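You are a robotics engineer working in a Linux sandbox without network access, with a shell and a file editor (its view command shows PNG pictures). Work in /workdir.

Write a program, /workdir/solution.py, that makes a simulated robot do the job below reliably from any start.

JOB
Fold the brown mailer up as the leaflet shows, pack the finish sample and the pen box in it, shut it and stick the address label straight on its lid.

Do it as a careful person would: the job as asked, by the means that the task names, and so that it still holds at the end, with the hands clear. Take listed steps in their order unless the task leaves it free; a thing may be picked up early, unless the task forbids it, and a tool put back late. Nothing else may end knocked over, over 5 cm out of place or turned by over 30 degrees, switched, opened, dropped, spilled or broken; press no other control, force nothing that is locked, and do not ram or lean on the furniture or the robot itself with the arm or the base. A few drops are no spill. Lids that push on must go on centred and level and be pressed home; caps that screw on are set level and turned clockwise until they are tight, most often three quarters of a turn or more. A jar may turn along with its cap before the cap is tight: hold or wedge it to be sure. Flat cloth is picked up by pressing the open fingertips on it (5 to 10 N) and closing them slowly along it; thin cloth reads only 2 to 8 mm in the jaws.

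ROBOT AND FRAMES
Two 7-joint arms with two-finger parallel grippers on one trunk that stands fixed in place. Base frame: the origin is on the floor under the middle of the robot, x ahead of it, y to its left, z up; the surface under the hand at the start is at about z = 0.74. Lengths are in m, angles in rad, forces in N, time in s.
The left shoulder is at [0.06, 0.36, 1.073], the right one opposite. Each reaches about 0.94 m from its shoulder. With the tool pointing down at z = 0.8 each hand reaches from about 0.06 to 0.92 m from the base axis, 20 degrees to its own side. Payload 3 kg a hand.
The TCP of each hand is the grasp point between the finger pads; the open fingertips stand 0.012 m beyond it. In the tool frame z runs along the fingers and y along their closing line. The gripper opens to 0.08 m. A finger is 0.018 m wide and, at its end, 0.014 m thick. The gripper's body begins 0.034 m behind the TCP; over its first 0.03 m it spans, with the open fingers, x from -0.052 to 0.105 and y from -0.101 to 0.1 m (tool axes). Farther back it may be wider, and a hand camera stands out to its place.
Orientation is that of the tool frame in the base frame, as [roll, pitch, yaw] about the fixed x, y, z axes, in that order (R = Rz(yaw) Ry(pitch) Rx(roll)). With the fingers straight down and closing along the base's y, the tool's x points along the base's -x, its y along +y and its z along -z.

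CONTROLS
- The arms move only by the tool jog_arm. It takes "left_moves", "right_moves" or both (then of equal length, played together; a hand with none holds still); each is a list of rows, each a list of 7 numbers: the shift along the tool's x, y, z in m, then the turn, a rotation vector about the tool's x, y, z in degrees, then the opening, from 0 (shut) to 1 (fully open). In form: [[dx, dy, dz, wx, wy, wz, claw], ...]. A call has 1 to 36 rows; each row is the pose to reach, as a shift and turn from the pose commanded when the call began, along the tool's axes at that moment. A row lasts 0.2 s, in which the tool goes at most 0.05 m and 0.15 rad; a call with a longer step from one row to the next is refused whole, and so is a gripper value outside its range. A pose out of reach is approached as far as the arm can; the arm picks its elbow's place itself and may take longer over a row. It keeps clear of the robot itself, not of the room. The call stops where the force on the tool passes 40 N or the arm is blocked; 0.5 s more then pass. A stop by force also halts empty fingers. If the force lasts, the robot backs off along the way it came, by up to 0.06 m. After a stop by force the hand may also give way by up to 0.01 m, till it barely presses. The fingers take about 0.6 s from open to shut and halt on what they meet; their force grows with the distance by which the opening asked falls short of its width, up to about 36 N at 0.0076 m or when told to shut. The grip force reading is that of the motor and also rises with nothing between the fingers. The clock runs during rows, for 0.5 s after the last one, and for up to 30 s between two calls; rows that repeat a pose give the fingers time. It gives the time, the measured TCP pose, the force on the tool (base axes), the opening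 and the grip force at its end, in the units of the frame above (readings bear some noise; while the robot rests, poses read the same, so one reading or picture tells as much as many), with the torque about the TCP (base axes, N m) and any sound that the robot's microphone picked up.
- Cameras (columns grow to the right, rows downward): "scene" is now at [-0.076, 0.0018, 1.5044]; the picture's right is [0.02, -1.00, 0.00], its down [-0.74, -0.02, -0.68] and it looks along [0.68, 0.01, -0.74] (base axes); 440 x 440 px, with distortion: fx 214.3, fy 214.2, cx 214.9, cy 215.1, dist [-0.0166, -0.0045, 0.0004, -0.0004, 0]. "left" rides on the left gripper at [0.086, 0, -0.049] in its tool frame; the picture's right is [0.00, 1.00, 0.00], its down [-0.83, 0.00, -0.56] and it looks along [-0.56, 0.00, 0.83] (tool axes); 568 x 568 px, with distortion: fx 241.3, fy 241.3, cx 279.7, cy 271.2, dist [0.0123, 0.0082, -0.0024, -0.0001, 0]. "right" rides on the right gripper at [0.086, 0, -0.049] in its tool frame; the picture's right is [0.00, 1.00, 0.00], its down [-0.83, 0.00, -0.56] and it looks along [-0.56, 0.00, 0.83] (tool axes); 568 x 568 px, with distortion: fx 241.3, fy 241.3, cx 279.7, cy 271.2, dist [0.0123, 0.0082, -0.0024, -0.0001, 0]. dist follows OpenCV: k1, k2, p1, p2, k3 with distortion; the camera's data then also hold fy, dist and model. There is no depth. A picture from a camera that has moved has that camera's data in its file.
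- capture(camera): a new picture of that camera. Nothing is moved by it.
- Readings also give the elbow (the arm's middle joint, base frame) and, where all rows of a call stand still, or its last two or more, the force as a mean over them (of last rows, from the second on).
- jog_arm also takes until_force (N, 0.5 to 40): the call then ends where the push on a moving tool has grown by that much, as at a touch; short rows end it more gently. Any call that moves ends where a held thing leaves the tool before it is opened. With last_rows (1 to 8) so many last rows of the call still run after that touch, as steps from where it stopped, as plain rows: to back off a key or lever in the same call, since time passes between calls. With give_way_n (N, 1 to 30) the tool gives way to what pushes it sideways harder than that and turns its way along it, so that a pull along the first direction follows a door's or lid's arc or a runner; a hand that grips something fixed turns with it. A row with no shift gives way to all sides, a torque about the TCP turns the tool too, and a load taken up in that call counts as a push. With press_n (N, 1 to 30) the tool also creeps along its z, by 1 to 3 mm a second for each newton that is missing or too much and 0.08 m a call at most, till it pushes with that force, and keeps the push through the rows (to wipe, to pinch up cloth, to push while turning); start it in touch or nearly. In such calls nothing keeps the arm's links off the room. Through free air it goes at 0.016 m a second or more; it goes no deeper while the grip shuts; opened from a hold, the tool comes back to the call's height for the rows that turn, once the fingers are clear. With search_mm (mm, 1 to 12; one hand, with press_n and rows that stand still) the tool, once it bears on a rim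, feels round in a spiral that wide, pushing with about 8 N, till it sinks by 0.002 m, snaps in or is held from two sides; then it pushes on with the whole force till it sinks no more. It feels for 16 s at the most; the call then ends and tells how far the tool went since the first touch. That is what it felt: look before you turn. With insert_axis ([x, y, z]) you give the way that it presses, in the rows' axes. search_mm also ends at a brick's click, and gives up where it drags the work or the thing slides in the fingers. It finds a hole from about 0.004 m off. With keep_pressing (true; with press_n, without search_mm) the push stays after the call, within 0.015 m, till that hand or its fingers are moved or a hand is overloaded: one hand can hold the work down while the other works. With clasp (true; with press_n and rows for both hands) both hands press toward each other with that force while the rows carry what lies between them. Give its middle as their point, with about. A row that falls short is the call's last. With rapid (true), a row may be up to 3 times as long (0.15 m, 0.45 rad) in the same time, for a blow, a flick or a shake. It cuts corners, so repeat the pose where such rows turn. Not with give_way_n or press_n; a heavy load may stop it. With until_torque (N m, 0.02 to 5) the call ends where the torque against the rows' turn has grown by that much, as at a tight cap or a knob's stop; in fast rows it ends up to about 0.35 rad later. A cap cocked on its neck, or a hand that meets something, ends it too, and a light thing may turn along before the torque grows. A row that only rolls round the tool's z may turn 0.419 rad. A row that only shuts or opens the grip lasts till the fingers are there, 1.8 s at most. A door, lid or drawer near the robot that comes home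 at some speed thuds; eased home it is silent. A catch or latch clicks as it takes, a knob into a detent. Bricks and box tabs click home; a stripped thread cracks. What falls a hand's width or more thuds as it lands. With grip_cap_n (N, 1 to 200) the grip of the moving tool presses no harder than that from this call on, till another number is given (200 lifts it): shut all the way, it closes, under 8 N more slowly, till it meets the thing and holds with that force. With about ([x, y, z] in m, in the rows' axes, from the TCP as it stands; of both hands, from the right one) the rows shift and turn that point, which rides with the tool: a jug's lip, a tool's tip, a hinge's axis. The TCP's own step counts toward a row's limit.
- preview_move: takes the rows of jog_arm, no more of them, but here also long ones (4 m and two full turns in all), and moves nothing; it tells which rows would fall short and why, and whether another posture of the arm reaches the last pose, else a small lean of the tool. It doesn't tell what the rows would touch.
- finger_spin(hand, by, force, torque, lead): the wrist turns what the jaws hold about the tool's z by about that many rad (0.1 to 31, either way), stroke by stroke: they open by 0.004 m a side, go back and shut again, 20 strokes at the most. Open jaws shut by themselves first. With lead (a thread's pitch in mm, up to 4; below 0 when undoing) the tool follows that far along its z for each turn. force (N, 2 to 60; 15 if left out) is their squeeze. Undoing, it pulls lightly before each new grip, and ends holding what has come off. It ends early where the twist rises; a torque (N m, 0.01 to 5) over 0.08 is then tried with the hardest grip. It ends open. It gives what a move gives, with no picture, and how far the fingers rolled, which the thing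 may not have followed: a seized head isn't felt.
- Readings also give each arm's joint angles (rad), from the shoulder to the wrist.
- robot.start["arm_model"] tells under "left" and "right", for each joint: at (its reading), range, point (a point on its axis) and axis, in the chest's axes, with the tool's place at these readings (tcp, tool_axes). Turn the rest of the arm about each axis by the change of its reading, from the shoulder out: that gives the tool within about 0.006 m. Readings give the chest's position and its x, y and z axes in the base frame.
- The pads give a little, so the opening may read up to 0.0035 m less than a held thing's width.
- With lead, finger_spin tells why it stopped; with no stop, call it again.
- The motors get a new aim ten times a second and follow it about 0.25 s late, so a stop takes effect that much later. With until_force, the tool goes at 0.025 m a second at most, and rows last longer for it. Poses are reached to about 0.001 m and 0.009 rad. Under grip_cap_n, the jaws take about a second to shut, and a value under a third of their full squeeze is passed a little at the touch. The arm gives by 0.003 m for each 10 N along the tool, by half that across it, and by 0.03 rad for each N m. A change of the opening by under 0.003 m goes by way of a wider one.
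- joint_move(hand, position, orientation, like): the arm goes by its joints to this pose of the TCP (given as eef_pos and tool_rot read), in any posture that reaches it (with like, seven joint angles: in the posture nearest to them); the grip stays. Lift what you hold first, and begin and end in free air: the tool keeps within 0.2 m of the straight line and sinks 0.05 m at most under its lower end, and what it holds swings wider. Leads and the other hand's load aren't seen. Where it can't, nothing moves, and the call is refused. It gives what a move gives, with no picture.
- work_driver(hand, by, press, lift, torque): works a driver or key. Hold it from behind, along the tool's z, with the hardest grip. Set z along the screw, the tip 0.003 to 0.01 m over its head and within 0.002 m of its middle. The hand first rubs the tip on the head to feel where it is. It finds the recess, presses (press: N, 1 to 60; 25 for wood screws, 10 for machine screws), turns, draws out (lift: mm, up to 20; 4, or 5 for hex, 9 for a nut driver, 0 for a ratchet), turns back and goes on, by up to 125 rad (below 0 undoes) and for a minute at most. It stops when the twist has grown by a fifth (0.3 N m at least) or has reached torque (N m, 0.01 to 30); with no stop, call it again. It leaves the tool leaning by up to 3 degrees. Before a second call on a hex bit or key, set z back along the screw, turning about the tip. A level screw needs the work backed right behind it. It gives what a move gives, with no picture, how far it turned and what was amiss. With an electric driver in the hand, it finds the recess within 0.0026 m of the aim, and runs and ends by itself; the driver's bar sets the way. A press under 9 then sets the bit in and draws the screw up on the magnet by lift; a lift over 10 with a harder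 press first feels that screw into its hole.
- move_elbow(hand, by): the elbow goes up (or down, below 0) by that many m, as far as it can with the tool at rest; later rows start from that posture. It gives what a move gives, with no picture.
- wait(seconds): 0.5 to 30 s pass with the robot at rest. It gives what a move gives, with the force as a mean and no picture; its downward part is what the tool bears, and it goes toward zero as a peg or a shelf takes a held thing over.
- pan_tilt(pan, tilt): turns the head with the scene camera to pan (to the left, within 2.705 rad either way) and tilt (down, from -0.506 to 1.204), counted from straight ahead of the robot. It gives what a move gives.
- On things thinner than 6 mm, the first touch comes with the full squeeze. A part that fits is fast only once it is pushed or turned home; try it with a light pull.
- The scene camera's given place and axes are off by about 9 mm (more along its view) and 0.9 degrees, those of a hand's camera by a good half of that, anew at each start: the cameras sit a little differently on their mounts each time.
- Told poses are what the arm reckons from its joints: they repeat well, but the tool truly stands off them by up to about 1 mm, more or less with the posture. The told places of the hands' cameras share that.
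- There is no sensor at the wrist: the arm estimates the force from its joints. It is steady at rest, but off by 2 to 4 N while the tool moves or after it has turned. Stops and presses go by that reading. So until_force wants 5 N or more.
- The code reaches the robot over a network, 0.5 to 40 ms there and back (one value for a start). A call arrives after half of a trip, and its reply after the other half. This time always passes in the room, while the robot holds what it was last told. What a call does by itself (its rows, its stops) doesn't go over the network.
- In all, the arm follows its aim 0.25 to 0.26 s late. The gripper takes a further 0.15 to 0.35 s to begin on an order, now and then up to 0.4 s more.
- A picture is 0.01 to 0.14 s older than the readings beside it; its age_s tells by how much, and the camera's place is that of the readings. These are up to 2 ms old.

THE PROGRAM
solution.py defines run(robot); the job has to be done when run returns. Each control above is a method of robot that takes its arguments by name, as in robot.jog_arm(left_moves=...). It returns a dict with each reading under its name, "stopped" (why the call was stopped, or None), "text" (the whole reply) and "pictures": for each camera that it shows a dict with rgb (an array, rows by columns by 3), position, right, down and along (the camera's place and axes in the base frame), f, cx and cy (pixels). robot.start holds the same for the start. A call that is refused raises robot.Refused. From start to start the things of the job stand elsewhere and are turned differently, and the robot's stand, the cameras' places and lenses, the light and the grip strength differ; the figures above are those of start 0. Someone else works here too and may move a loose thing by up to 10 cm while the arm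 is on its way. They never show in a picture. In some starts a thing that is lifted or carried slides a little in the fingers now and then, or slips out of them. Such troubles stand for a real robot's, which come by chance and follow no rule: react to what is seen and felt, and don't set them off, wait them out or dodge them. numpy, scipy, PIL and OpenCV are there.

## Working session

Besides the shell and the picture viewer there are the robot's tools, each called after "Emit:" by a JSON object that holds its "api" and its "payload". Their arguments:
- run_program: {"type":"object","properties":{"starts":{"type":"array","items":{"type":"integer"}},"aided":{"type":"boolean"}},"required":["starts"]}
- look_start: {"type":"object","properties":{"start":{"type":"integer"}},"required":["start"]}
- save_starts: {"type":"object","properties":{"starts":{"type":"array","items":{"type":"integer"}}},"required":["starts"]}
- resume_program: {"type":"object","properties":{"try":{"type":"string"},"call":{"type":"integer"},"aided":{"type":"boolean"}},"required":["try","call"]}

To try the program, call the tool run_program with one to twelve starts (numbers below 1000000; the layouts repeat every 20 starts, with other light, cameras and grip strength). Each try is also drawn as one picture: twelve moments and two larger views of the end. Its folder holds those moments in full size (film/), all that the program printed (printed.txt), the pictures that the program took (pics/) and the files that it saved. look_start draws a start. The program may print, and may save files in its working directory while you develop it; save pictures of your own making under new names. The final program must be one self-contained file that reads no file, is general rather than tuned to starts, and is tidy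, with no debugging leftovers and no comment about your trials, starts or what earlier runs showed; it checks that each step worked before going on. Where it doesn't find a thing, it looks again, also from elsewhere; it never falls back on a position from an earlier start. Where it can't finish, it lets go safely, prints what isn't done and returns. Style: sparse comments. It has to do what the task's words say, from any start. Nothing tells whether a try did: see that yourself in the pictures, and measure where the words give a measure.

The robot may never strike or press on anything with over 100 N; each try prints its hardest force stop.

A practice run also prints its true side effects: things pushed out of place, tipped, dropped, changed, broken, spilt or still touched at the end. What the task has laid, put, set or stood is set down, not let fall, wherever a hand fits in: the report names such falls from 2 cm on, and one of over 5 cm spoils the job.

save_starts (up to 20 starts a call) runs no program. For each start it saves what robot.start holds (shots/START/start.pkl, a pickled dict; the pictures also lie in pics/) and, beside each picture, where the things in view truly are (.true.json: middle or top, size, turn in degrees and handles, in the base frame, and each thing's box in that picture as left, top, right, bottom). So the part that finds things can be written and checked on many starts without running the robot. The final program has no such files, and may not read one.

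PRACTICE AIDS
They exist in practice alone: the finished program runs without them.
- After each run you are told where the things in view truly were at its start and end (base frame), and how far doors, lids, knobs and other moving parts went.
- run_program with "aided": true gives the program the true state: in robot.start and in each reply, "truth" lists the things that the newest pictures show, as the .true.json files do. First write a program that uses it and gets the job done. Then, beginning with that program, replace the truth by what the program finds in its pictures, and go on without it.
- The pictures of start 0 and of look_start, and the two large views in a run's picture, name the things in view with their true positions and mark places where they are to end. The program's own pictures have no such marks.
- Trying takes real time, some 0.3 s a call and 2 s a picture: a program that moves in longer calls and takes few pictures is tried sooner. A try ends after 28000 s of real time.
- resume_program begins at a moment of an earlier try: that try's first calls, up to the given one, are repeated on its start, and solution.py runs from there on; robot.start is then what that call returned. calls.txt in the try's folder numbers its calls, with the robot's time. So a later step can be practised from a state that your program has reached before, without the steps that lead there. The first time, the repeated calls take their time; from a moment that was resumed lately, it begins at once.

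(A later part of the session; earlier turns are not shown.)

```bash
cd /workdir && ls && cat b.sh && wc -l dev/*.py && cat dev/base.py dev/main.py
```

```text
__pycache__
b.sh
dev
fake.py
geo.py
go.sh
kin.py
lg
mk.sh
mock.py
mont.py
names.py
off.py
old
pics
runs
shots
solution.py
start0
t1.py
t2.py
t3.py
t4.py
t5.py
t6.py
t7.py
t8.py
tr.py
v1.py
v2.py
vis.py
#!/bin/bash
# b.sh first last [RUN_startN] : development build; with a run, for resuming it at stage `first`
cd /workdir/dev; cat base.py aid.py vision.py cell.py drag.py front.py sides.py pack.py close.py label.py main.py aid2.py > ../solution.py; cd ..
echo "STAGES=($1,$2)" >> solution.py
if [ -n "$3" ]; then d=$(ls -d runs/$3* | head -1); echo "STATE='$(cat $(find $d -name state$1.txt))'" >> solution.py
t=$(grep "^== s$1 " $(find $d -name log.txt) | sed 's/.*t=//'); echo $d; grep " $t s" $d/calls.txt; fi
python -m py_compile solution.py
python names.py
   64 dev/aid.py
   50 dev/aid2.py
  179 dev/base.py
  168 dev/cell.py
  108 dev/close.py
   52 dev/drag.py
   54 dev/e1.py
   11 dev/e2.py
   20 dev/e3.py
   13 dev/e4.py
   10 dev/e5.py
  150 dev/front.py
   50 dev/label.py
  107 dev/main.py
   85 dev/pack.py
  134 dev/sides.py
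   13 dev/tmp.py
  213 dev/vision.py
 1481 total
import re

import cv2
import numpy as np
from scipy.optimize import least_squares
from scipy.spatial.transform import Rotation as Rot

HANDS = ('left', 'right')
HAND = {-1: 'left', 1: 'right'}
SIDE = {-1: ' left', 1: ' right'}
TABLE = 740.0


class Failed(Exception):
    pass


# Lengths are in mm and angles in degrees; heights count from the table top.

def rot(axis, deg):
    return Rot.from_euler(axis, deg, degrees=True)


def cs(deg):
    return np.array([np.cos(np.radians(deg)), np.sin(np.radians(deg))])


def wrap(deg, period=360):
    return (deg + period / 2) % period - period / 2


def steps(a, b, step):
    return np.linspace(a, b, max(1, int(np.ceil(abs(b - a) / step))) + 1)[1:]


def plumb(camera):
    """Tool pointing down, its camera toward the given bearing."""
    return rot('z', camera) * rot('x', 180)


class Pose:
    def __init__(self, p, R, g=0.0):
        self.p, self.R, self.g = np.array(p, float), R, g

    def shifted(self, d):
        return Pose(self.p + d, self.R, self.g)

    def up(self, h):
        return self.shifted([0, 0, h])

    def back(self, d):
        return self.shifted(self.R.apply([0, 0, -d]))

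    def gap(self, g):
        return Pose(self.p, self.R, g)

    def toward(self, other, t):
        turn = Rot.from_rotvec((other.R * self.R.inv()).as_rotvec() * t)
        return Pose(self.p + t * (other.p - self.p), turn * self.R, self.g + t * (other.g - self.g))


class Frame:
    """A place and heading on the table."""

    def __init__(self, x, y, yaw):
        self.o, self.yaw, self.R = np.array([x, y, 0.0]), yaw, rot('z', yaw)

    def point(self, p):
        return self.o + np.asarray(p, float) @ self.R.as_matrix().T

    def local(self, p):
        return (np.asarray(p, float) - self.o) @ self.R.as_matrix()

    def pose(self, p, R, g=0.0, at=(0, 0, 12)):
        """The pose that puts the tool's point `at` on p."""
        R = self.R * R
        return Pose(self.point(p) - R.apply(np.array(at, float)), R, g)

    def moved(self, x, y, yaw=0.0):
        return Frame(*self.point([x, y, 0])[:2], self.yaw + yaw)

    def toward(self, other, t):
        return Frame(*(self.o + t * (other.o - self.o))[:2], self.yaw + t * wrap(other.yaw - self.yaw))


BASE = Frame(0, 0, 0)


class Arms:
    def __init__(self, robot):
        self.robot, self.r = robot, robot.start
        self.cmd = {h: self.measured(h) for h in HANDS}

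    def measured(self, h):
        return Pose(np.array(self.r[h + '_eef_pos']) * 1000 - [0, 0, TABLE],
                    Rot.from_euler('xyz', self.r[h + '_tool_rot']), self.r[h + '_finger_gap'] * 1000)

    def force(self, h):
        return np.array(self.r[h + '_ft_force'])

    def wait(self, seconds):
        self.r = self.robot.wait(seconds=seconds)

    def posture(self, h, swivel):
        """The arm's joint angles for its present pose with the upper arm's joint at `swivel` (rad; 0 is elbow up)."""
        model = {k: np.array(v, float) for k, v in self.robot.start['arm_model'][h].items()}

        def tool(q):
            p, R = model['tcp'], Rot.identity()
            for turn, point in zip(Rot.from_rotvec((model['axis'] * (q - model['at'])[:, None])[::-1]), model['point'][::-1]):
                p, R = point + turn.apply(p - point), turn * R
            return p, R

        def misfit(q):
            p, R = tool(q)
            return np.r_[100 * (p - place), 30 * (R * axes.inv()).as_rotvec(), q[2] - swivel]

        now = np.array(self.r[h + '_joint angles'])
        place, axes = tool(now)
        return least_squares(misfit, now, max_nfev=25).x

    def swivel(self, h, angle):
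        """Swings the elbow round in small steps, so that the hand stays where it is."""
        P, now = self.cmd[h], self.r[h + '_joint angles'][2]
        for step in steps(now, angle, 0.55) if abs(now - angle) > 0.2 else ():
            self.r = self.robot.joint_move(hand=h, position=((P.p + [0, 0, TABLE]) / 1000).tolist(),
                                           orientation=P.R.as_euler('xyz').tolist(), like=self.posture(h, step).tolist())
            if self.r['stopped']:
                self.cmd[h] = self.measured(h).gap(P.g)
                raise Failed('a move was cut short: ' + self.r['stopped'])

    def move(self, paths, v=240, w=42, jump=False, retries=2, **options):
        """Runs the hands through their poses together; returns why they did not get there, or None."""
        paths = {h: [p] if isinstance(p, Pose) else list(p) for h, p in paths.items()}
        last, rows = {h: self.cmd[h] for h in paths}, []
        for i in range(max(map(len, paths.values()))):
            goal = {h: p[min(i, len(p) - 1)] for h, p in paths.items()}
            seconds = max(max(np.linalg.norm(goal[h].p - last[h].p) / v,
                              np.degrees((goal[h].R * last[h].R.inv()).magnitude()) / w) for h in paths)
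            if jump:
                last = {h: last[h].gap(goal[h].g) for h in paths}
            rows += [{h: last[h].toward(goal[h], t) for h in paths} for t in steps(0, 1, 0.2001 / max(seconds, 0.1))]
            last = goal
        for first in range(0, len(rows), 36):
            chunk, moves = rows[first:first + 36], {}
            for h in paths:
                start, inv = self.cmd[h].p, self.cmd[h].R.inv()
                moves[h + '_moves'] = [np.r_[inv.apply(row[h].p - start) / 1000, (inv * row[h].R).as_rotvec(degrees=True),
                                             np.clip(row[h].g / 80, 0, 1)].tolist() for row in chunk]
            self.r = self.robot.jog_arm(**moves, **options)
            self.cmd.update(chunk[-1])
            short = [h for h in paths if any(key.startswith(h + ' hand out of reach') for key in self.r)]
            if self.r['stopped'] or short:
                print('STOP', self.r['time'], str(self.r['stopped'])[:90], [v for k, v in self.r.items() if 'out of reach' in k], [self.r[h + '_joint angles'] for h in short])  #dbg
                for h in HANDS if self.r['stopped'] else short:
                    self.cmd[h] = self.measured(h).gap(self.cmd[h].g)
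                shifted = re.search(r'row (\d+).*left the tool', self.r['stopped'] or '')
                if shifted and retries:
                    rest = rows[first + min(int(shifted[1]), len(chunk)) - 1:]
                    self.cmd.update({h: self.cmd[h].gap(rest[0][h].g) for h in paths})
                    return self.move({h: [row[h] for row in rest] for h in paths}, v + 5, w + 0.5, jump, retries - 1, **options)
                return self.r['stopped'] or 'out of reach'
        return None

    def go(self, paths, v=240, w=42, **options):
        why = self.move(paths, v, w, **options)
        if why:
            raise Failed('a move was cut short: ' + why)

    def grip(self, h, g, **options):
        self.go({h: self.cmd[h].gap(g)}, **options)
        return self.measured(h).g

    def look(self, camera):
        reply = self.robot.capture(camera=camera)
        self.r = {**self.r, **reply}  #dbg
        return reply['pictures'][camera]




def prepare(A):
    find(A, 'address label')
    pile_up(A)


def lookout(F, side, g=0):
    return F.pose([side * 200, -40, 120], plumb(-90 + side * 45), g)


def bench(A, y):
    return Frame(np.clip(A.edge + 225, 430, 480), y, -90)


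def fold_front(A):
    raise_front(A, A.F)


def fold_back(A):
    F, G = Frame(A.edge + 7, A.F.o[1], -90), Frame(max(440, A.edge + 100), 125, -62)
    raise_back(A, F, G, catch_flap(A, F))
    A.F, A.folds = G, {'front': 70, 'back': 78, 'lid': 5, 'flap': 5}


def to_bench(A):
    G = bench(A, 125)
    A.go({'left': lookout(G, -1).up(80), 'right': A.cmd['right'].up(100)})
    A.go({'left': lookout(G, -1), 'right': Pose(A.cmd['right'].p, plumb(-90), 44)})
    A.swivel('right', -0.2)
    A.swivel('left', 0)
    take_front(A, A.locate(), 1, 18)
    carry(A, G, 'right')
    A.folds['front'] = 87


def left_ears(A):
    F = A.locate()
    fold_ears(A, F, -1)
    leave_ear(A, F, -1, 1)
    raise_wall(A, F, -1)


def left_wall(A):
    F = A.locate()
    roll_wall(A, F, -1)
    leave_front(A, F, 1)
    fold_ears(A, F, 1)
    seat_wall(A, F, -1)


def right_wall(A):
    F = A.locate()
    take_front(A, F, -1)
    leave_ear(A, F, 1, 1)
    carry(A, bench(A, np.clip(A.places['address label'].point([0, 43, 0])[1] + 455, 125, 250)), 'left')
    raise_wall(A, A.locate(), 1)
    F = A.locate()
    roll_wall(A, F, 1)
    seat_wall(A, F, 1)


def settle(A):
    G = bench(A, 110)
    hover(A, {'right': lookout(G, 1)}, 130)
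    carry(A, G, 'left')
    leave_front(A, G, -1)
    A.go({'left': lookout(G, -1)})
    A.locate()


def wings(A):
    A.go({'left': lookout(A.F, -1)})
    crease_wings(A, A.locate())
    A.folds.update({'wing left': 40, 'wing right': 40})


def wings2(A):
    fold_wings(A, A.locate())
    A.folds.update({'wing left': 172, 'wing right': 95})


def flap(A):
    bend_flap(A, A.locate())
    A.folds.update({'wing left': 100, 'lid': 32, 'flap': 108})


def shut(A):
    tuck(A, A.locate())
    A.folds.update({'wing left': 90, 'wing right': 90, 'back': 91, 'lid': 91, 'flap': 89, 'front': 84})


def label(A):
    A.go({'left': A.cmd['left'].up(60)})
    fetch_label(A, find(A, 'address label')[0])


def stick(A):
    hover(A, {'left': lookout(A.F, -1)}, 120)
    stick_label(A, A.locate(('left', 'scene')))


JOB = (('finding the things', (survey, prepare)),
       ('folding the mailer', (align, fold_front, fold_back, to_bench, left_ears, left_wall, right_wall, settle)),
       ('packing it', (pack,)),
       ('shutting it', (wings, wings2, flap, shut)),
       ('labelling it', (label, stick)))
```

```bash
cd /workdir && cat dev/sides.py dev/front.py
```

```text
EARS = {-1: 'front ear', 1: 'back ear'}
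def from_side(side, pitch):
    """Fingers pointing in from that side and closing along the mailer's y, camera up."""
    return rot('y', side * (90 - pitch)) * plumb(90 + 90 * side)


def ear_pose(F, side, end, u, v, g=72, roll=0):
    """The inner finger's pad, u outside the ear's crease and v inside the front (end -1) or back wall."""
    R = rot('x', -end * roll) * from_side(side, 37)
    return on_pad(F, [side * (80 + u), end * (51.5 - v), 23], R, g, [0, -end, 0])


def fold_ear(A, F, side, end):
    """Pushes an ear round its corner and pinches it against its wall, so that it stays turned in."""
    h, e = HAND[side], ('R' if side > 0 else 'L') + ('FE' if end < 0 else 'BE')
    def at(*k):
        return ear_pose(F, side, end, *k)
    A.go({h: [at(70, -38), at(43, -38)]})
    show(A, 'behind', F)  #dbg
    A.go({h: [at(43, -16), at(39, -2)]}, v=50)
    show(A, 'half', F, **{e: 35})  #dbg
    A.go({h: [at(28, 9), at(12, 14), at(-13, 16)]}, v=45)
    show(A, 'in', F, **{e: 125})  #dbg
    A.go({h: at(-13, 1, 0, 3)}, v=30)
    A.wait(0.5)
    A.folds[EARS[end] + SIDE[side]] = 172
    show(A, 'pinch', F, **{e: 175})  #dbg


def leave_ear(A, F, side, end):
    A.grip(HAND[side], 40)
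    A.go({HAND[side]: [ear_pose(F, side, end, u, 14) for u in (14, 70)] + [ear_pose(F, side, -1, 70, 14)]}, v=90)
    A.folds[EARS[end] + SIDE[side]] = 93
    show(A, 'free', F, **{('R' if side > 0 else 'L') + ('FE' if end < 0 else 'BE'): 96})  #dbg


def fold_ears(A, F, side):
    """Ends with the hand holding the back wall."""
    hover(A, {HAND[side]: ear_pose(F, side, -1, 75, 0)}, 110)
    A.swivel(HAND[side], 0)
    fold_ear(A, F, side, -1)
    leave_ear(A, F, side, -1)
    fold_ear(A, F, side, 1)


def wall_pose(F, side, x, z, lean=0, g=0):
    """Fingers astride a side wall; x and z give the tip of the inner finger's pad."""
    return on_pad(F, [side * x, -22, z], rot('y', side * lean) * plumb(-90), g, [-side, 0, 0])


def holding(F, side, roll=2):
    return front_grip(F, side, 52, 28, roll, r=45)


def raise_wall(A, F, side):
    """Lifts the mailer with the other hand, so that a finger gets under the side wall, and bends that up."""
    h, other, n = HAND[side], HAND[-side], 'R' if side > 0 else 'L'
    held = A.cmd[other]
    def under(x, z, lean=50, g=78):
        return on_pad(F, [side * x, -22, z], rot('y', side * lean) * plumb(-90), g, [side, 0, 0])
    hover(A, {h: under(222, 25)}, 110)
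    A.go({h: under(222, 25)})
    show(A, 'beside', F)  #dbg
    lifted = Pose(held.p, Rot.from_rotvec(F.R.apply([0, -5 * side, 0]), degrees=True) * held.R).up(32)
    A.go({other: lifted}, v=50)
    A.go({h: under(184, 25)}, v=80)
    show(A, 'under', F)  #dbg
    A.go({other: [lifted.toward(held, 0.5), held], h: [under(*[83, 0] + 102 * cs(a)) for a in (25, 40)]}, v=60)
    show(A, 'down', F, **{n + 'OW': 40})  #dbg
    A.go({h: [under(*[83, 0] + 104 * cs(a)) for a in steps(40, 92, 10)]}, v=80)
    show(A, 'up', F, **{n + 'OW': 90})  #dbg
    A.go({h: [under(*[83, 61] + 46 * cs(a), 40, 50) for a in steps(90, 190, 15)]}, v=60)
    show(A, 'over', F, BW=80)  #dbg
    A.go({h: [under(55, 100, 45, 50), under(110, 125, 50, 50), wall_pose(F, side, 170, 125, 50)]})
    A.go({h: wall_pose(F, side, 170, 84, 50)})
    A.folds.update({'outer' + SIDE[side]: 46, 'ridge' + SIDE[side]: 40, 'inner' + SIDE[side]: 19, 'back': max(A.folds['back'], 81)})
    show(A, 'off', F, **{n + 'OW': 45})  #dbg


def roll_wall(A, F, side):
    """Rolls a side wall over the ears, while the other hand holds the mailer."""
    h = HAND[side]
    way = ((112, 86, 50, 50), (82, 88, 45, 52), (56, 76, 40, 52), (49, 60, 22, 46), (52, 42, 8, 37), (60, 26, 0, 28))
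    A.go({h: [wall_pose(F, side, *k) for k in way]}, v=45)
    show(A, 'rolled', F, BW=80, FW=90)  #dbg
    A.go({h: wall_pose(F, side, 79.8, 36)}, v=7, grip_cap_n=14, jump=True)
    A.wait(1)
    show(A, 'shut', F, BW=80, FW=90)  #dbg
    A.move({h: wall_pose(F, side, 79.8, 18)}, v=8, until_force=6)
    A.go({h: A.cmd[h].up(-1.5)})
    show(A, 'pinch', F, BW=80, FW=90)  #dbg


def seat_wall(A, F, side):
    h = HAND[side]
    A.move({h: wall_pose(F, side, 79.8, 2)}, v=10, until_force=32)
    show(A, 'z%.1f' % (A.measured(h).p[2] - 12), F, BW=80, FW=90)  #dbg
    if A.measured(h).p[2] - 12 > 16.8:
        raise Failed('the side wall did not click home')
    A.go({h: A.measured(h).gap(0)})
    A.grip(h, 36, grip_cap_n=200)
    A.go({h: A.cmd[h].up(60)}, v=120)
    A.folds.update({name + SIDE[side]: 90 for name in ('outer', 'ridge', 'inner', 'front ear', 'back ear')}, back=87)
    n = 'R' if side > 0 else 'L'  #dbg
    show(A, 'seated', F, **{n + 'OW': 90, n + 'WT': 90, n + 'IW': 90})  #dbg


def leave_front(A, F, side):
    h = HAND[side]
    A.grip(h, 36)
    A.go({h: [A.cmd[h].back(45), A.cmd[h].back(60).shifted(F.R.apply([side * 70, -20, 0]))]})


def take_front(A, F, side, roll=3):
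    h = HAND[side]
    P = holding(F, side, roll).gap(44)
    hover(A, {h: P.back(80)}, 115)
    A.swivel(h, -0.2 * side)
    A.go({h: P.back(45)})
    A.go({h: P}, v=100)
    A.grip(h, 0)
    A.go({h: holding(F, side)})
    show(A, 'taken', F, FW=88)  #dbg


def carry(A, G, h):
    F, P, A.F = A.F, A.cmd[h], G
    Q = Pose(G.point(F.local(P.p)), G.R * F.R.inv() * P.R)
    A.go({h: [P.up(2), Q.up(2), Q]}, v=120)
    show(A, 'carried', G)  #dbg


def leaning(side, deg):
    """Fingers closing along the mailer's y, camera outward, wrist leaning out to that side."""
    return rot('y', side * deg) * plumb(90 - 90 * side)


def on_pad(F, p, R, g, toward, over=0.0):
    """Puts p on the pad of the finger that lies toward the given direction, `over` mm from its tip."""
    return F.pose(p, R, g, (0, np.sign(R.apply([0, 1, 0]) @ toward) * g / 2, 12 - over))


def unwind(P, Q, t):
    """A pose between two, the camera passing on the robot's side so that the wrist stays in range."""
    def split(R):
        z = R.apply([0, 0, 1])
        axis = np.cross([0, 0, -1], z)
        tilt = axis / max(np.linalg.norm(axis), 1e-9) * np.arccos(np.clip(-z[2], -1, 1))
        x = (Rot.from_rotvec(-tilt) * R).apply([1, 0, 0])
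        return np.r_[tilt, np.degrees(np.arctan2(x[1], x[0])) % 360]
    mean = (1 - t) * split(P.R) + t * split(Q.R)
    return Pose(P.p + t * (Q.p - P.p), Rot.from_rotvec(mean[:3]) * plumb(mean[3]), Q.g)


def hover(A, goals, height):
    """Rises to the given height, crosses over and stays there."""
    def high(P):
        return P.up(max(0.0, height - P.p[2]))
    ends = {h: (high(A.cmd[h]), high(P)) for h, P in goals.items()}
    A.go({h: [P] + [unwind(P, Q, t) for t in (0.33, 0.67, 1)] for h, (P, Q) in ends.items()})


def land(A, goals, height=90):
    hover(A, goals, height)
    A.go({h: P.up(max(0.0, 24 - P.p[2])) for h, P in goals.items()}, v=200)
    A.go(goals, v=14)


def touch_down(A, h, depth):
    """Lowers what the hand holds till it meets the table; returns the height of the fingertips."""
    if not A.move({h: A.cmd[h].up(-depth)}, v=8, until_force=6):
        raise Failed('the card in the %s hand does not reach the table' % h)
    return A.measured(h).p[2] - 12


def fork(A, h):
    """Shuts the fingers on a panel whose edge lies on one of them, which turns the panel up."""
    for _ in range(3):
        A.grip(h, 20)
        if 1 < A.grip(h, 0) < 3.5:
            return
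    raise Failed('the %s hand has no grip on the card' % h)


def between(a, b, step):
    a, b = np.array(a, float), np.array(b, float)
    return [a + t * (b - a) for t in steps(0, 1, step / max(np.abs(b - a).max(), 1e-6))]


def under_front(F, y, z, lean):
    return on_pad(F, [30, y, z], rot('x', lean) * plumb(0), 54, [0, -1, 0], 14)


def front_grip(F, side, x, lean, roll=0.0, g=0.0, r=40.0):
    """The hand on the front wall, r from its crease, about which it rolls the wall outward."""
    p = np.array([side * x, -51.5, 1.5]) + rot('x', roll).apply([0, 0, r])
    return F.pose(p, rot('x', roll) * leaning(side, lean), g)


def raise_front(A, F):
    """Lifts the front wall where it overhangs the table, creases it and keeps hold of it."""
    pin = F.pose([-25, 195, -2], leaning(-1, 18), 56, (8.8, 0, 12))
    goals = {'left': pin.up(1), 'right': under_front(F, -124, 26, 20)}
    hover(A, goals, 90)
    A.swivel('right', 1.3)
    land(A, goals)
    A.go({'right': [under_front(F, -124, 0, 20), under_front(F, -108, 0, 20), under_front(F, -105, 28, 25),
                    under_front(F, -99, 50, 35)]}, v=40)
    show(A, 'under', F)  #dbg
    A.go({'right': A.cmd['right'].shifted(F.R.apply([0, -8, -9])).gap(20)}, v=6)
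    A.go({'left': [pin.up(20), pin.shifted(F.R.apply([-50, 30, 30]))]})
    fork(A, 'right')
    show(A, 'fgrip', F)  #dbg
    A.go({'right': [front_grip(F, 1, 30, 0, roll, r=42) for roll in steps(35, 0, 8)]})
    r = touch_down(A, 'right', 22)
    show(A, 'r%.0f' % r, F)  #dbg
    A.go({'right': [front_grip(F, 1, 30, 0, roll, r=r) for roll in steps(0, -32, 8)]})
    A.wait(8)
    show(A, 'f122', F, FW=122)  #dbg
    A.go({'right': [front_grip(F, 1, 30, 0, roll, r=r) for roll in steps(-32, 14, 8)]})
    A.grip('right', 24)
    A.go({'right': front_grip(F, 1, 30, 20, 14, 24), 'left': under_flap(F, 240, 120)})
    show(A, 'loose', F, FW=68)  #dbg
    A.grip('right', 0)


def under_flap(F, y, z):
    return on_pad(F, [0, y, z], rot('x', -35) * plumb(180), 38, [0, 1, 0], 14)


def flap_grip(F, r, wall, flap):
    """The hand on the tuck flap, r from its crease; back wall and lid lie in line. Angles are to the table."""
    return F.pose([0, *([51.5, 1.5] + 158.7 * cs(wall) + r * cs(flap))], rot('x', flap - 90) * plumb(180))


def catch_flap(A, F):
    """Seesaws the blank on the table's edge at F, so that a finger gets under the tuck flap, and grips that."""
    A.go({'right': front_grip(F, 1, 30, 20).up(1), 'left': under_flap(F, 282, 100)}, v=120)
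    A.go({'right': front_grip(F, 1, 30, 20, 12).up(-10)}, v=20)
    show(A, 'tipped', F, 'left')  #dbg
    A.go({'left': under_flap(F, 282, 33)}, v=100)
    A.go({'left': under_flap(F, 252, 33)}, v=40)
    show(A, 'in', F)  #dbg
    A.go({'right': front_grip(F, 1, 30, 20)})
    A.grip('right', 60)
    fork(A, 'left')
    show(A, 'shut', F)  #dbg
    A.go({'left': [flap_grip(F, 36, 0, a) for a in steps(55, 90, 8)]}, v=60)
    r = touch_down(A, 'left', 26)
    show(A, 'r%.0f' % r, F, TF=90)  #dbg
    A.go({'left': [flap_grip(F, r, 0, a) for a in steps(90, 62, 8)]})
    A.grip('right', 0)
    show(A, 'flap', F, TF=62)  #dbg
    return r - 1.5


def raise_back(A, F, G, r):
    """Swings back wall and lid up while carrying the blank to G, then folds them far over."""
    last = (0, 62, 0, 0)
    for stage in ((45, 50, -8, 0.4), (86, 68, 3, 0.9), (42, 56, 2, 1)):
        way = [(F.toward(G, t), wall, flap, roll) for wall, flap, roll, t in between(last, stage, 6)]
        A.go({'left': [flap_grip(H, r, wall, flap) for H, wall, flap, _ in way],
              'right': [front_grip(H, 1, 30, 20, roll).up(1) for H, _, _, roll in way]}, v=140)
        last = stage
        show(A, stage, way[-1][0], BW=stage[0], TF=stage[1] - stage[0], FW=90 - stage[2])  #dbg
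    A.go({'right': front_grip(G, 1, 30, 20, 18)})
    A.grip('right', 30)
    show(A, 'relaxed', G)  #dbg
    land(A, {'right': G.pose([184, 0, -5], leaning(1, 12), 58, (8.8, 0, 12))}, 85)
    show(A, 'held', G)  #dbg
    A.go({'left': [flap_grip(G, r + 3, *k) for k in between((42, 52), (100, 82), 6)]}, v=140)
    show(A, 'b100', G, BW=100, TF=-18)  #dbg
    A.go({'left': [flap_grip(G, r + 3, *k) for k in between((100, 82), (151, 125), 6)]}, v=140)
    show(A, 'b153', G, BW=147, TF=-24)  #dbg
    A.wait(10)
    A.go({'left': [flap_grip(G, r + 3, *k) for k in between((151, 125), (82, 84), 7)]}, v=160)
    show(A, 'b84', G, BW=84, TF=0)  #dbg
    A.grip('left', 50)
    A.go({'left': A.cmd['left'].up(55)})
    show(A, 'bfree', G, 'scene', BW=77)  #dbg
```

```bash
cd /workdir && cat dev/cell.py dev/drag.py dev/pack.py
```

```text
CAMERAS = (*HANDS, 'scene')
MIDDLE = 45
LOOKS = {'finish sample': ('teal', prism(SAMPLE, -17, 0)),
         'pen box': ('light', prism(PEN_BODY, -0.1, 0)),
         'address label': ('light', prism(LABEL, -0.1, 0))}
TOPS = {'finish sample': (17,), 'pen box': (17, 34), 'address label': (75,)}


class Cell(Arms):
    """The arms, their cameras and what they know of the table: F is the mailer's base, `folds` its creases."""

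    def __init__(self, robot):
        super().__init__(robot)
        self.mount = {camera: np.zeros(8) for camera in CAMERAS}
        self.grey = {camera: np.ones(3) for camera in CAMERAS}
        self.F = self.edge = None
        self.folds, self.seen, self.places = {}, {}, {}

    def limbs(self, h):
        """Fingers, palm, camera, wrist and forearm, each as the corners of a solid."""
        P = self.measured(h)
        boxes = [(-10, 10, side * P.g / 2, side * (P.g / 2 + 22), -34, 12) for side in SIDE]
        boxes += [(-52, 32, -103, 103, -70, -34), (30, 105, -45, 45, -100, -34), (-65, 65, -80, 80, -280, -70)]
        solids = [P.p + P.R.apply(prism(rect(*box[:4]), *box[4:]).reshape(-1, 3)) for box in boxes]
        elbow = np.array(self.r[h + '_elbow']) * 1000 - [0, 0, TABLE]
        return solids + [np.r_[solids[-1][:4], elbow + 90 * np.r_[np.eye(3), -np.eye(3)]]]

    def see(self, camera):
        hidden = [s for h in HANDS for s in self.limbs(h)[:6 if camera == 'scene' else 3 if camera == h else 5]]
        return View(self.look(camera), self.mount[camera], self.grey[camera], hidden)

    def balance(self, camera, views, places):
        """Takes the table's colour as that camera's grey and returns the views corrected by it."""
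        colours = np.concatenate([view.at(view.rgb, places).reshape(-1, 3) for view in views])
        colours = colours[np.isfinite(colours[:, 0])] + 1
        if len(colours) > 50:
            self.grey[camera] = self.grey[camera] * np.median(colours / colours.mean(1, keepdims=True), 0)
        return [View(view.picture, view.mount, self.grey[camera], view.hands) for view in views]

    def match(self, views, F, reaches=(14, 9, 6, 4, 3)):
        """Fits the mailer and its bent creases to the views; returns how much of its outline agrees."""
        def scene(x):
            prisms = [F.moved(*x[:3]).point(p) for p in mailer(dict(zip(self.folds, x[3:])))]
            return [(view, prisms) for view in views]

        x, doubt, share = fit(scene, 'card', [0, 0, 0, *self.folds.values()], [15, 15, 6] + [5] * len(self.folds), reaches)
        return share, F.moved(*x[:3]), dict(zip(self.folds, x[3:]))

    def locate(self, cameras=HANDS):
        views = [self.see(camera) for camera in cameras]
        share, F, folds = self.match(views, self.F)
        if share < 0.75 and not self.folds:
            x, y = self.F.o[:2].astype(int)
            found = [spot(view, 'mailer', grid(x - 420, x + 420, y - 420, y + 420, 3)) for view in views + [self.see('scene')]]
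            share, F, folds = max((self.match(views, G or F, (24, 14, 9, 6, 4, 3)) for _, G in found), key=lambda m: m[0])
        if share < 0.5:
            raise Failed('the mailer is not where it should be')
        self.F, self.seen = F, folds
        return F

    def outline(self, view, name, place, top):
        """Fits a thing whose top is at that height to a view; returns the share of its outline found, and its place."""
        colour, shape = LOOKS[name]
        x, _, share = fit(lambda x: [(view, [place.moved(*x).point(shape + [0, 0, top])])], colour, [0, 0, 0], [10, 10, 10], (12, 8, 5, 3))
        return share, place.moved(*x)


def find_blank(A):
    for _ in range(2):
        view, = A.balance('scene', [A.see('scene')], grid(370, 660, -500, 500, 0, 6))
        score, F = spot(view, 'mailer', grid(100, 940, -600, 600, 3))
        if score > 0.3:
            return view, F
        hover(A, {HAND[side]: Pose([520, -side * 450, 260], plumb(180), 80) for side in HAND}, 260)
    raise Failed('the flat mailer was not found')


def survey(A):
    """Finds the flat blank and, from views of it, how the three cameras really sit; then the table's edge."""
    flat = mailer({})
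    for _ in range(3):
        overview, F = find_blank(A)
        middle, views = F.point([0, MIDDLE, 0]), {h: [] for h in HANDS}
        for ahead, aside, turn in ((0, 170, 80), (-40, 130, -45)):
            goals = {HAND[side]: Pose([max(middle[0], 480) + ahead, middle[1] - side * aside, 230], plumb(180 + side * turn), 80)
                     for side in HAND}
            hover(A, goals, 230)
            for h in HANDS:
                views[h].append(A.see(h))
        table = grid(370, 660, -500, 500, 0, 6)
        table = table[np.linalg.norm(table - middle, axis=2) > 240][None]
        views = {h: A.balance(h, views[h], table) for h in HANDS}

        def scene(x):
            for h, mount in zip(HANDS, x[3:].reshape(2, 8)):
                for view in views[h]:
                    view.mount = mount
            return [(view, [F.moved(*x[:3]).point(p) for p in flat]) for h in HANDS for view in views[h]]

        x, _, share = fit(scene, 'card', [0] * 3 + 2 * ([0] * 7 + [-0.5]), [25, 25, 6] + 2 * [4, 4, 8, 0.5, 0.5, 0.5, 0.3, 0.5],
                          (30, 20, 14, 9, 6, 4, 3))
        print('survey %.2f' % share, x.round(1).tolist())  #dbg
        if share > 0.8:
            break
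    else:
        raise Failed('the views of the flat mailer do not agree')
    A.F = F.moved(*x[:3])
    A.mount.update(zip(HANDS, x[3:].reshape(2, 8)))

    def from_head(mount):
        overview.mount = mount
        return [(overview, [A.F.point(p) for p in flat])]

    guess = np.r_[overview.axes @ (A.F.o - F.o), np.zeros(5)]
    A.mount['scene'] = overview.mount = fit(from_head, 'card', guess, [8, 8, 16, 0.8, 0.8, 0.8, 0.3, 0.3], (24, 16, 12, 10))[0]
    A.edge = table_edge([overview, *views['left'], *views['right']])
    print('edge %.1f' % A.edge, A.mount['scene'].round(1).tolist())  #dbg
    A.places = {name: spot(overview, name, zone(A, name))[1] for name in LOOKS}


def zone(A, name):
    """Where to look for a thing."""
    return grid(300, 860, -700, 0, 75) if name == 'address label' else grid(int(A.edge), int(A.edge) + 520, -150, 660, 17)


def facing(I):
    """The same place, its x pointing where the left hand's camera can stand."""
    return I.moved(0, 0, 180) if abs(wrap(I.yaw - 185)) > 90 else I


def inspect(A, view, name, place):
    """The thing's exact place and the height of its top, if the view shows it near the given place."""
    x, y = place.o[:2].astype(int)
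    if name == 'finish sample':
        pen, top = inspect(A, view, 'pen box', place)
        if pen:
            view.hands = view.hands + [pen.point(prism(rect(-56, 56, -13, 13), top - 17, top))]
    tops = TOPS[name]
    score, near = spot(view, name, grid(x - 190, x + 190, y - 190, y + 190, sum(tops) // len(tops)))
    share, near, top = max(((*A.outline(view, name, near, top), top) for top in tops), key=lambda s: s[0]) if score > 0.25 else (0, 0, 0)
    verify(A, name, near, view, '%.2f %.2f top %d' % (score, share, top))  #dbg
    return (near, top) if share > 0.7 else (None, None)


def find(A, name):
    """Brings a hand over the thing and returns its place and height; looks around where it is not at the last known place."""
    side = 1 if name == 'address label' else -1
    h, place = HAND[side], A.places[name]
    lookouts = [(520, 300), (520, 520), (520, 80), (640, 300)]
    for _ in range(9):
        if place:
            x, y, _ = place.o
            P = Pose([max(x, 520), y, 170], plumb(100), 80) if side > 0 else \
                Pose([np.clip(x, 380, A.edge + DEPTH - 60), y, 110], plumb(facing(place).yaw), 80)
            hover(A, {h: P}, P.p[2])
            near, top = inspect(A, A.see(h), name, place)
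            if near and np.linalg.norm(near.o - place.o) < 35:
                A.places[name] = near
                return near, top
            place = near
        elif lookouts:
            x, y = lookouts.pop(0)
            hover(A, {h: Pose([x, -side * y, 280], plumb(180), 80)}, 280)
            score, place = max((spot(A.see(camera), name, zone(A, name)) for camera in (h, 'scene')), key=lambda s: s[0])
            place = place if score > 0.25 else None
    raise Failed('the %s was not found' % name)


PRESS_POINTS = np.array([[side * x, y, 0] for side in (-1, 1) for x, y in (
    (30, -90), (65, -90), (105, -80), (125, -32), (170, -28), (170, 0), (170, 28), (125, 32), (105, 78), (60, 110),
    (85, 145), (100, 172), (50, 190), (15, 195), (40, 235), (60, -45), (60, 0), (60, 55), (110, 0), (20, 150))], float)


def sliding(side):
    """Wrist leaning away from the robot, so that the hand never lines up with the forearm."""
    return rot('z', -15 * side) * rot('y', 13) * plumb(180)


def drag(A, F, G):
    """Slides the flat blank toward G under the fingertips of both hands."""
    here, there = F.moved(0, MIDDLE), G.moved(0, MIDDLE)
    turn = wrap(there.yaw - here.yaw)
    if abs(turn) > 30:
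        there = Frame(max(there.o[0] + 30, 390), there.o[1], there.yaw)
    far = np.linalg.norm(there.o - here.o)
    limit = 25 if far > 60 else 65
    there = Frame(*there.o[:2], here.yaw + np.clip(turn, -limit, limit))
    way = [Frame(*here.toward(there, t).o[:2], here.toward(there, t * t).yaw).moved(0, -MIDDLE) for t in np.linspace(0, 1, 9)]
    tracks = np.array([H.point(PRESS_POINTS) for H in way])
    usable = (tracks[..., 0].min(0) > A.edge + 25) & (tracks[..., 0].max(0) < A.edge + DEPTH - 65)
    usable &= np.linalg.norm(tracks - A.places['address label'].point([0, 43, 0]), axis=2).min(0) > 215
    apart = tracks[:, :, None] - tracks[:, None, :]
    score = np.minimum(apart[..., 1].min(0), 290) - 0.2 * np.abs(apart[..., 0].mean(0)) - 1e3 * ~(usable[:, None] & usable)
    picks = np.unravel_index(score.argmax(), score.shape)
    paths = {HAND[side]: [BASE.pose(p - [0, 0, 1.5], sliding(side), 0, (-8.8, 0, 12)) for p in tracks[:, i]]
             for side, i in zip(HAND, picks)}
    land(A, {h: path[0] for h, path in paths.items()}, 50)
    A.move(paths, v=22)
    show(A, 'dragged %.0f' % score.max(), way[-1])  #dbg
    A.F = way[-1]


def overlook(A):
    """Both hands look down on the flat blank."""
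    x, y, _ = A.F.point([0, MIDDLE, 0])
    hover(A, {HAND[side]: Pose([max(x - 40, 380), y - side * 150, 130], sliding(side)) for side in HAND}, 50)
    return A.locate()


def align(A):
    """Slides the blank till it lies square, its front wall over the table's edge."""
    G = Frame(A.edge + 70, 80, -90)
    for _ in range(9):
        F = overlook(A)
        if (np.abs(G.local(F.o)) < [15, 4.5, 1]).all() and abs(wrap(F.yaw - G.yaw)) < 3:
            return
        drag(A, F, G)
    raise Failed('the flat mailer could not be slid into place')


DEPTH = 410


def pull_near(A, name):
    """Finds a thing; where it lies by the leaflet, slides it forward under the fingertips, so that the hand has room."""
    for _ in range(3):
        place, top = find(A, name)
        excess = place.o[0] + np.abs(cs(place.yaw)) @ [32, 101] - (A.edge + DEPTH + 17)
        if excess < 0 or place.o[1] > 410:
            break
        P = BASE.pose(place.o + [0, 0, top - 2.5], rot('y', -12) * plumb(180), 0, (8.8, 0, 12))
        hover(A, {'left': P.shifted([-60, 0, 0])}, 70)
        A.go({'left': [P.up(50), P.up(8)]}, v=120)
        A.go({'left': P}, v=14)
        A.move({'left': P.shifted([-excess - 20, 0, 0])}, v=22)
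        A.go({'left': A.cmd['left'].up(50)})
        A.places[name] = Frame(place.o[0] - excess - 20, place.o[1], place.yaw)
    return facing(place), top


def pick(A, P, width):
    """Takes what lies at P; tells whether it is as wide as it should be, and lets go if not."""
    hover(A, {'left': P}, 70)
    if not A.move({'left': P}, v=50) and abs(A.grip('left', 0) - width) < 5:
        return True
    let_go(A, width)
    return False


def let_go(A, width):
    A.grip('left', width + 16)
    A.go({'left': A.cmd['left'].up(70)}, v=150)


def holds(A, width):
    return abs(A.measured('left').g - width) < 5


def transfer(A, P, Q, width):
    """Carries a thing from P to Q and sets it down there."""
    if pick(A, P, width):
        start = A.cmd['left'].up(max(30, Q.p[2] - P.p[2] + 12))
        above = Q.up(start.p[2] - Q.p[2])
        A.move({'left': [start] + [unwind(start, above, t) for t in (0.5, 1)] + [Q.up(10)]}, v=150)
        show(A, 'carried')  #dbg
        if holds(A, width):
            A.move({'left': A.cmd['left'].up(Q.p[2] - A.cmd['left'].p[2])}, v=18)
        let_go(A, width)


def pile_up(A):
    """Lays the sample clear of the work and the pen box across it, to go into the box as one; returns the sample's place."""
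    spares = [Frame(x, y, 180) for x in (590, 645, 700) for y in (450, 495)]
    for _ in range(7):
        S, _ = pull_near(A, 'finish sample')
        if S.o[0] < 575 or S.o[1] < 435:
            pen = A.places['pen box'] or find(A, 'pen box')[0]
            spare = max(spares, key=lambda G: min(np.linalg.norm(G.o - pen.o), 135))
            transfer(A, S.pose([0, 0, 6], plumb(0), 80), spare.pose([0, 0, 6.5], plumb(0)), 53)
            A.places['finish sample'] = spare
            continue
        seat = facing(S.moved(-20, 0, 90))
        pen, top = pull_near(A, 'pen box')
        if top > 17 and (np.abs(seat.local(pen.o)) < [7, 5, 1]).all() and abs(wrap(pen.yaw - seat.yaw, 180)) < 7:
            return S
        transfer(A, pen.pose([0, 0, top - 11], plumb(0), 60), seat.pose([0, 0, 24], plumb(0)), 25)
        A.places['pen box'] = seat
    raise Failed('the pen box could not be laid on the finish sample')


def pack(A):
    F = A.F
    pick(A, pile_up(A).pose([15, 0, 7], plumb(0), 80), 53)
    P = F.pose([0, -11, 19], plumb(-90))
    aside = F.R.apply([-190, -15, 0])
    A.go({'left': A.cmd['left'].up(85)}, v=100)
    A.go({'left': [unwind(A.cmd['left'], P.up(62).shifted(aside), t) for t in (0.5, 1)] + [P.up(62).shifted(F.R.apply([0, -15, 0]))]}, v=150)
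    show(A, 'above', F, 'left')  #dbg
    A.go({'left': [P.up(h).shifted(F.R.apply([0, -4, 0])) for h in (60, 25)]}, v=60)
    A.go({'left': P.up(10)}, v=100)
    A.go({'left': P}, v=20)
    let_go(A, 51)
    show(A, 'packed', F, 'left')  #dbg
```

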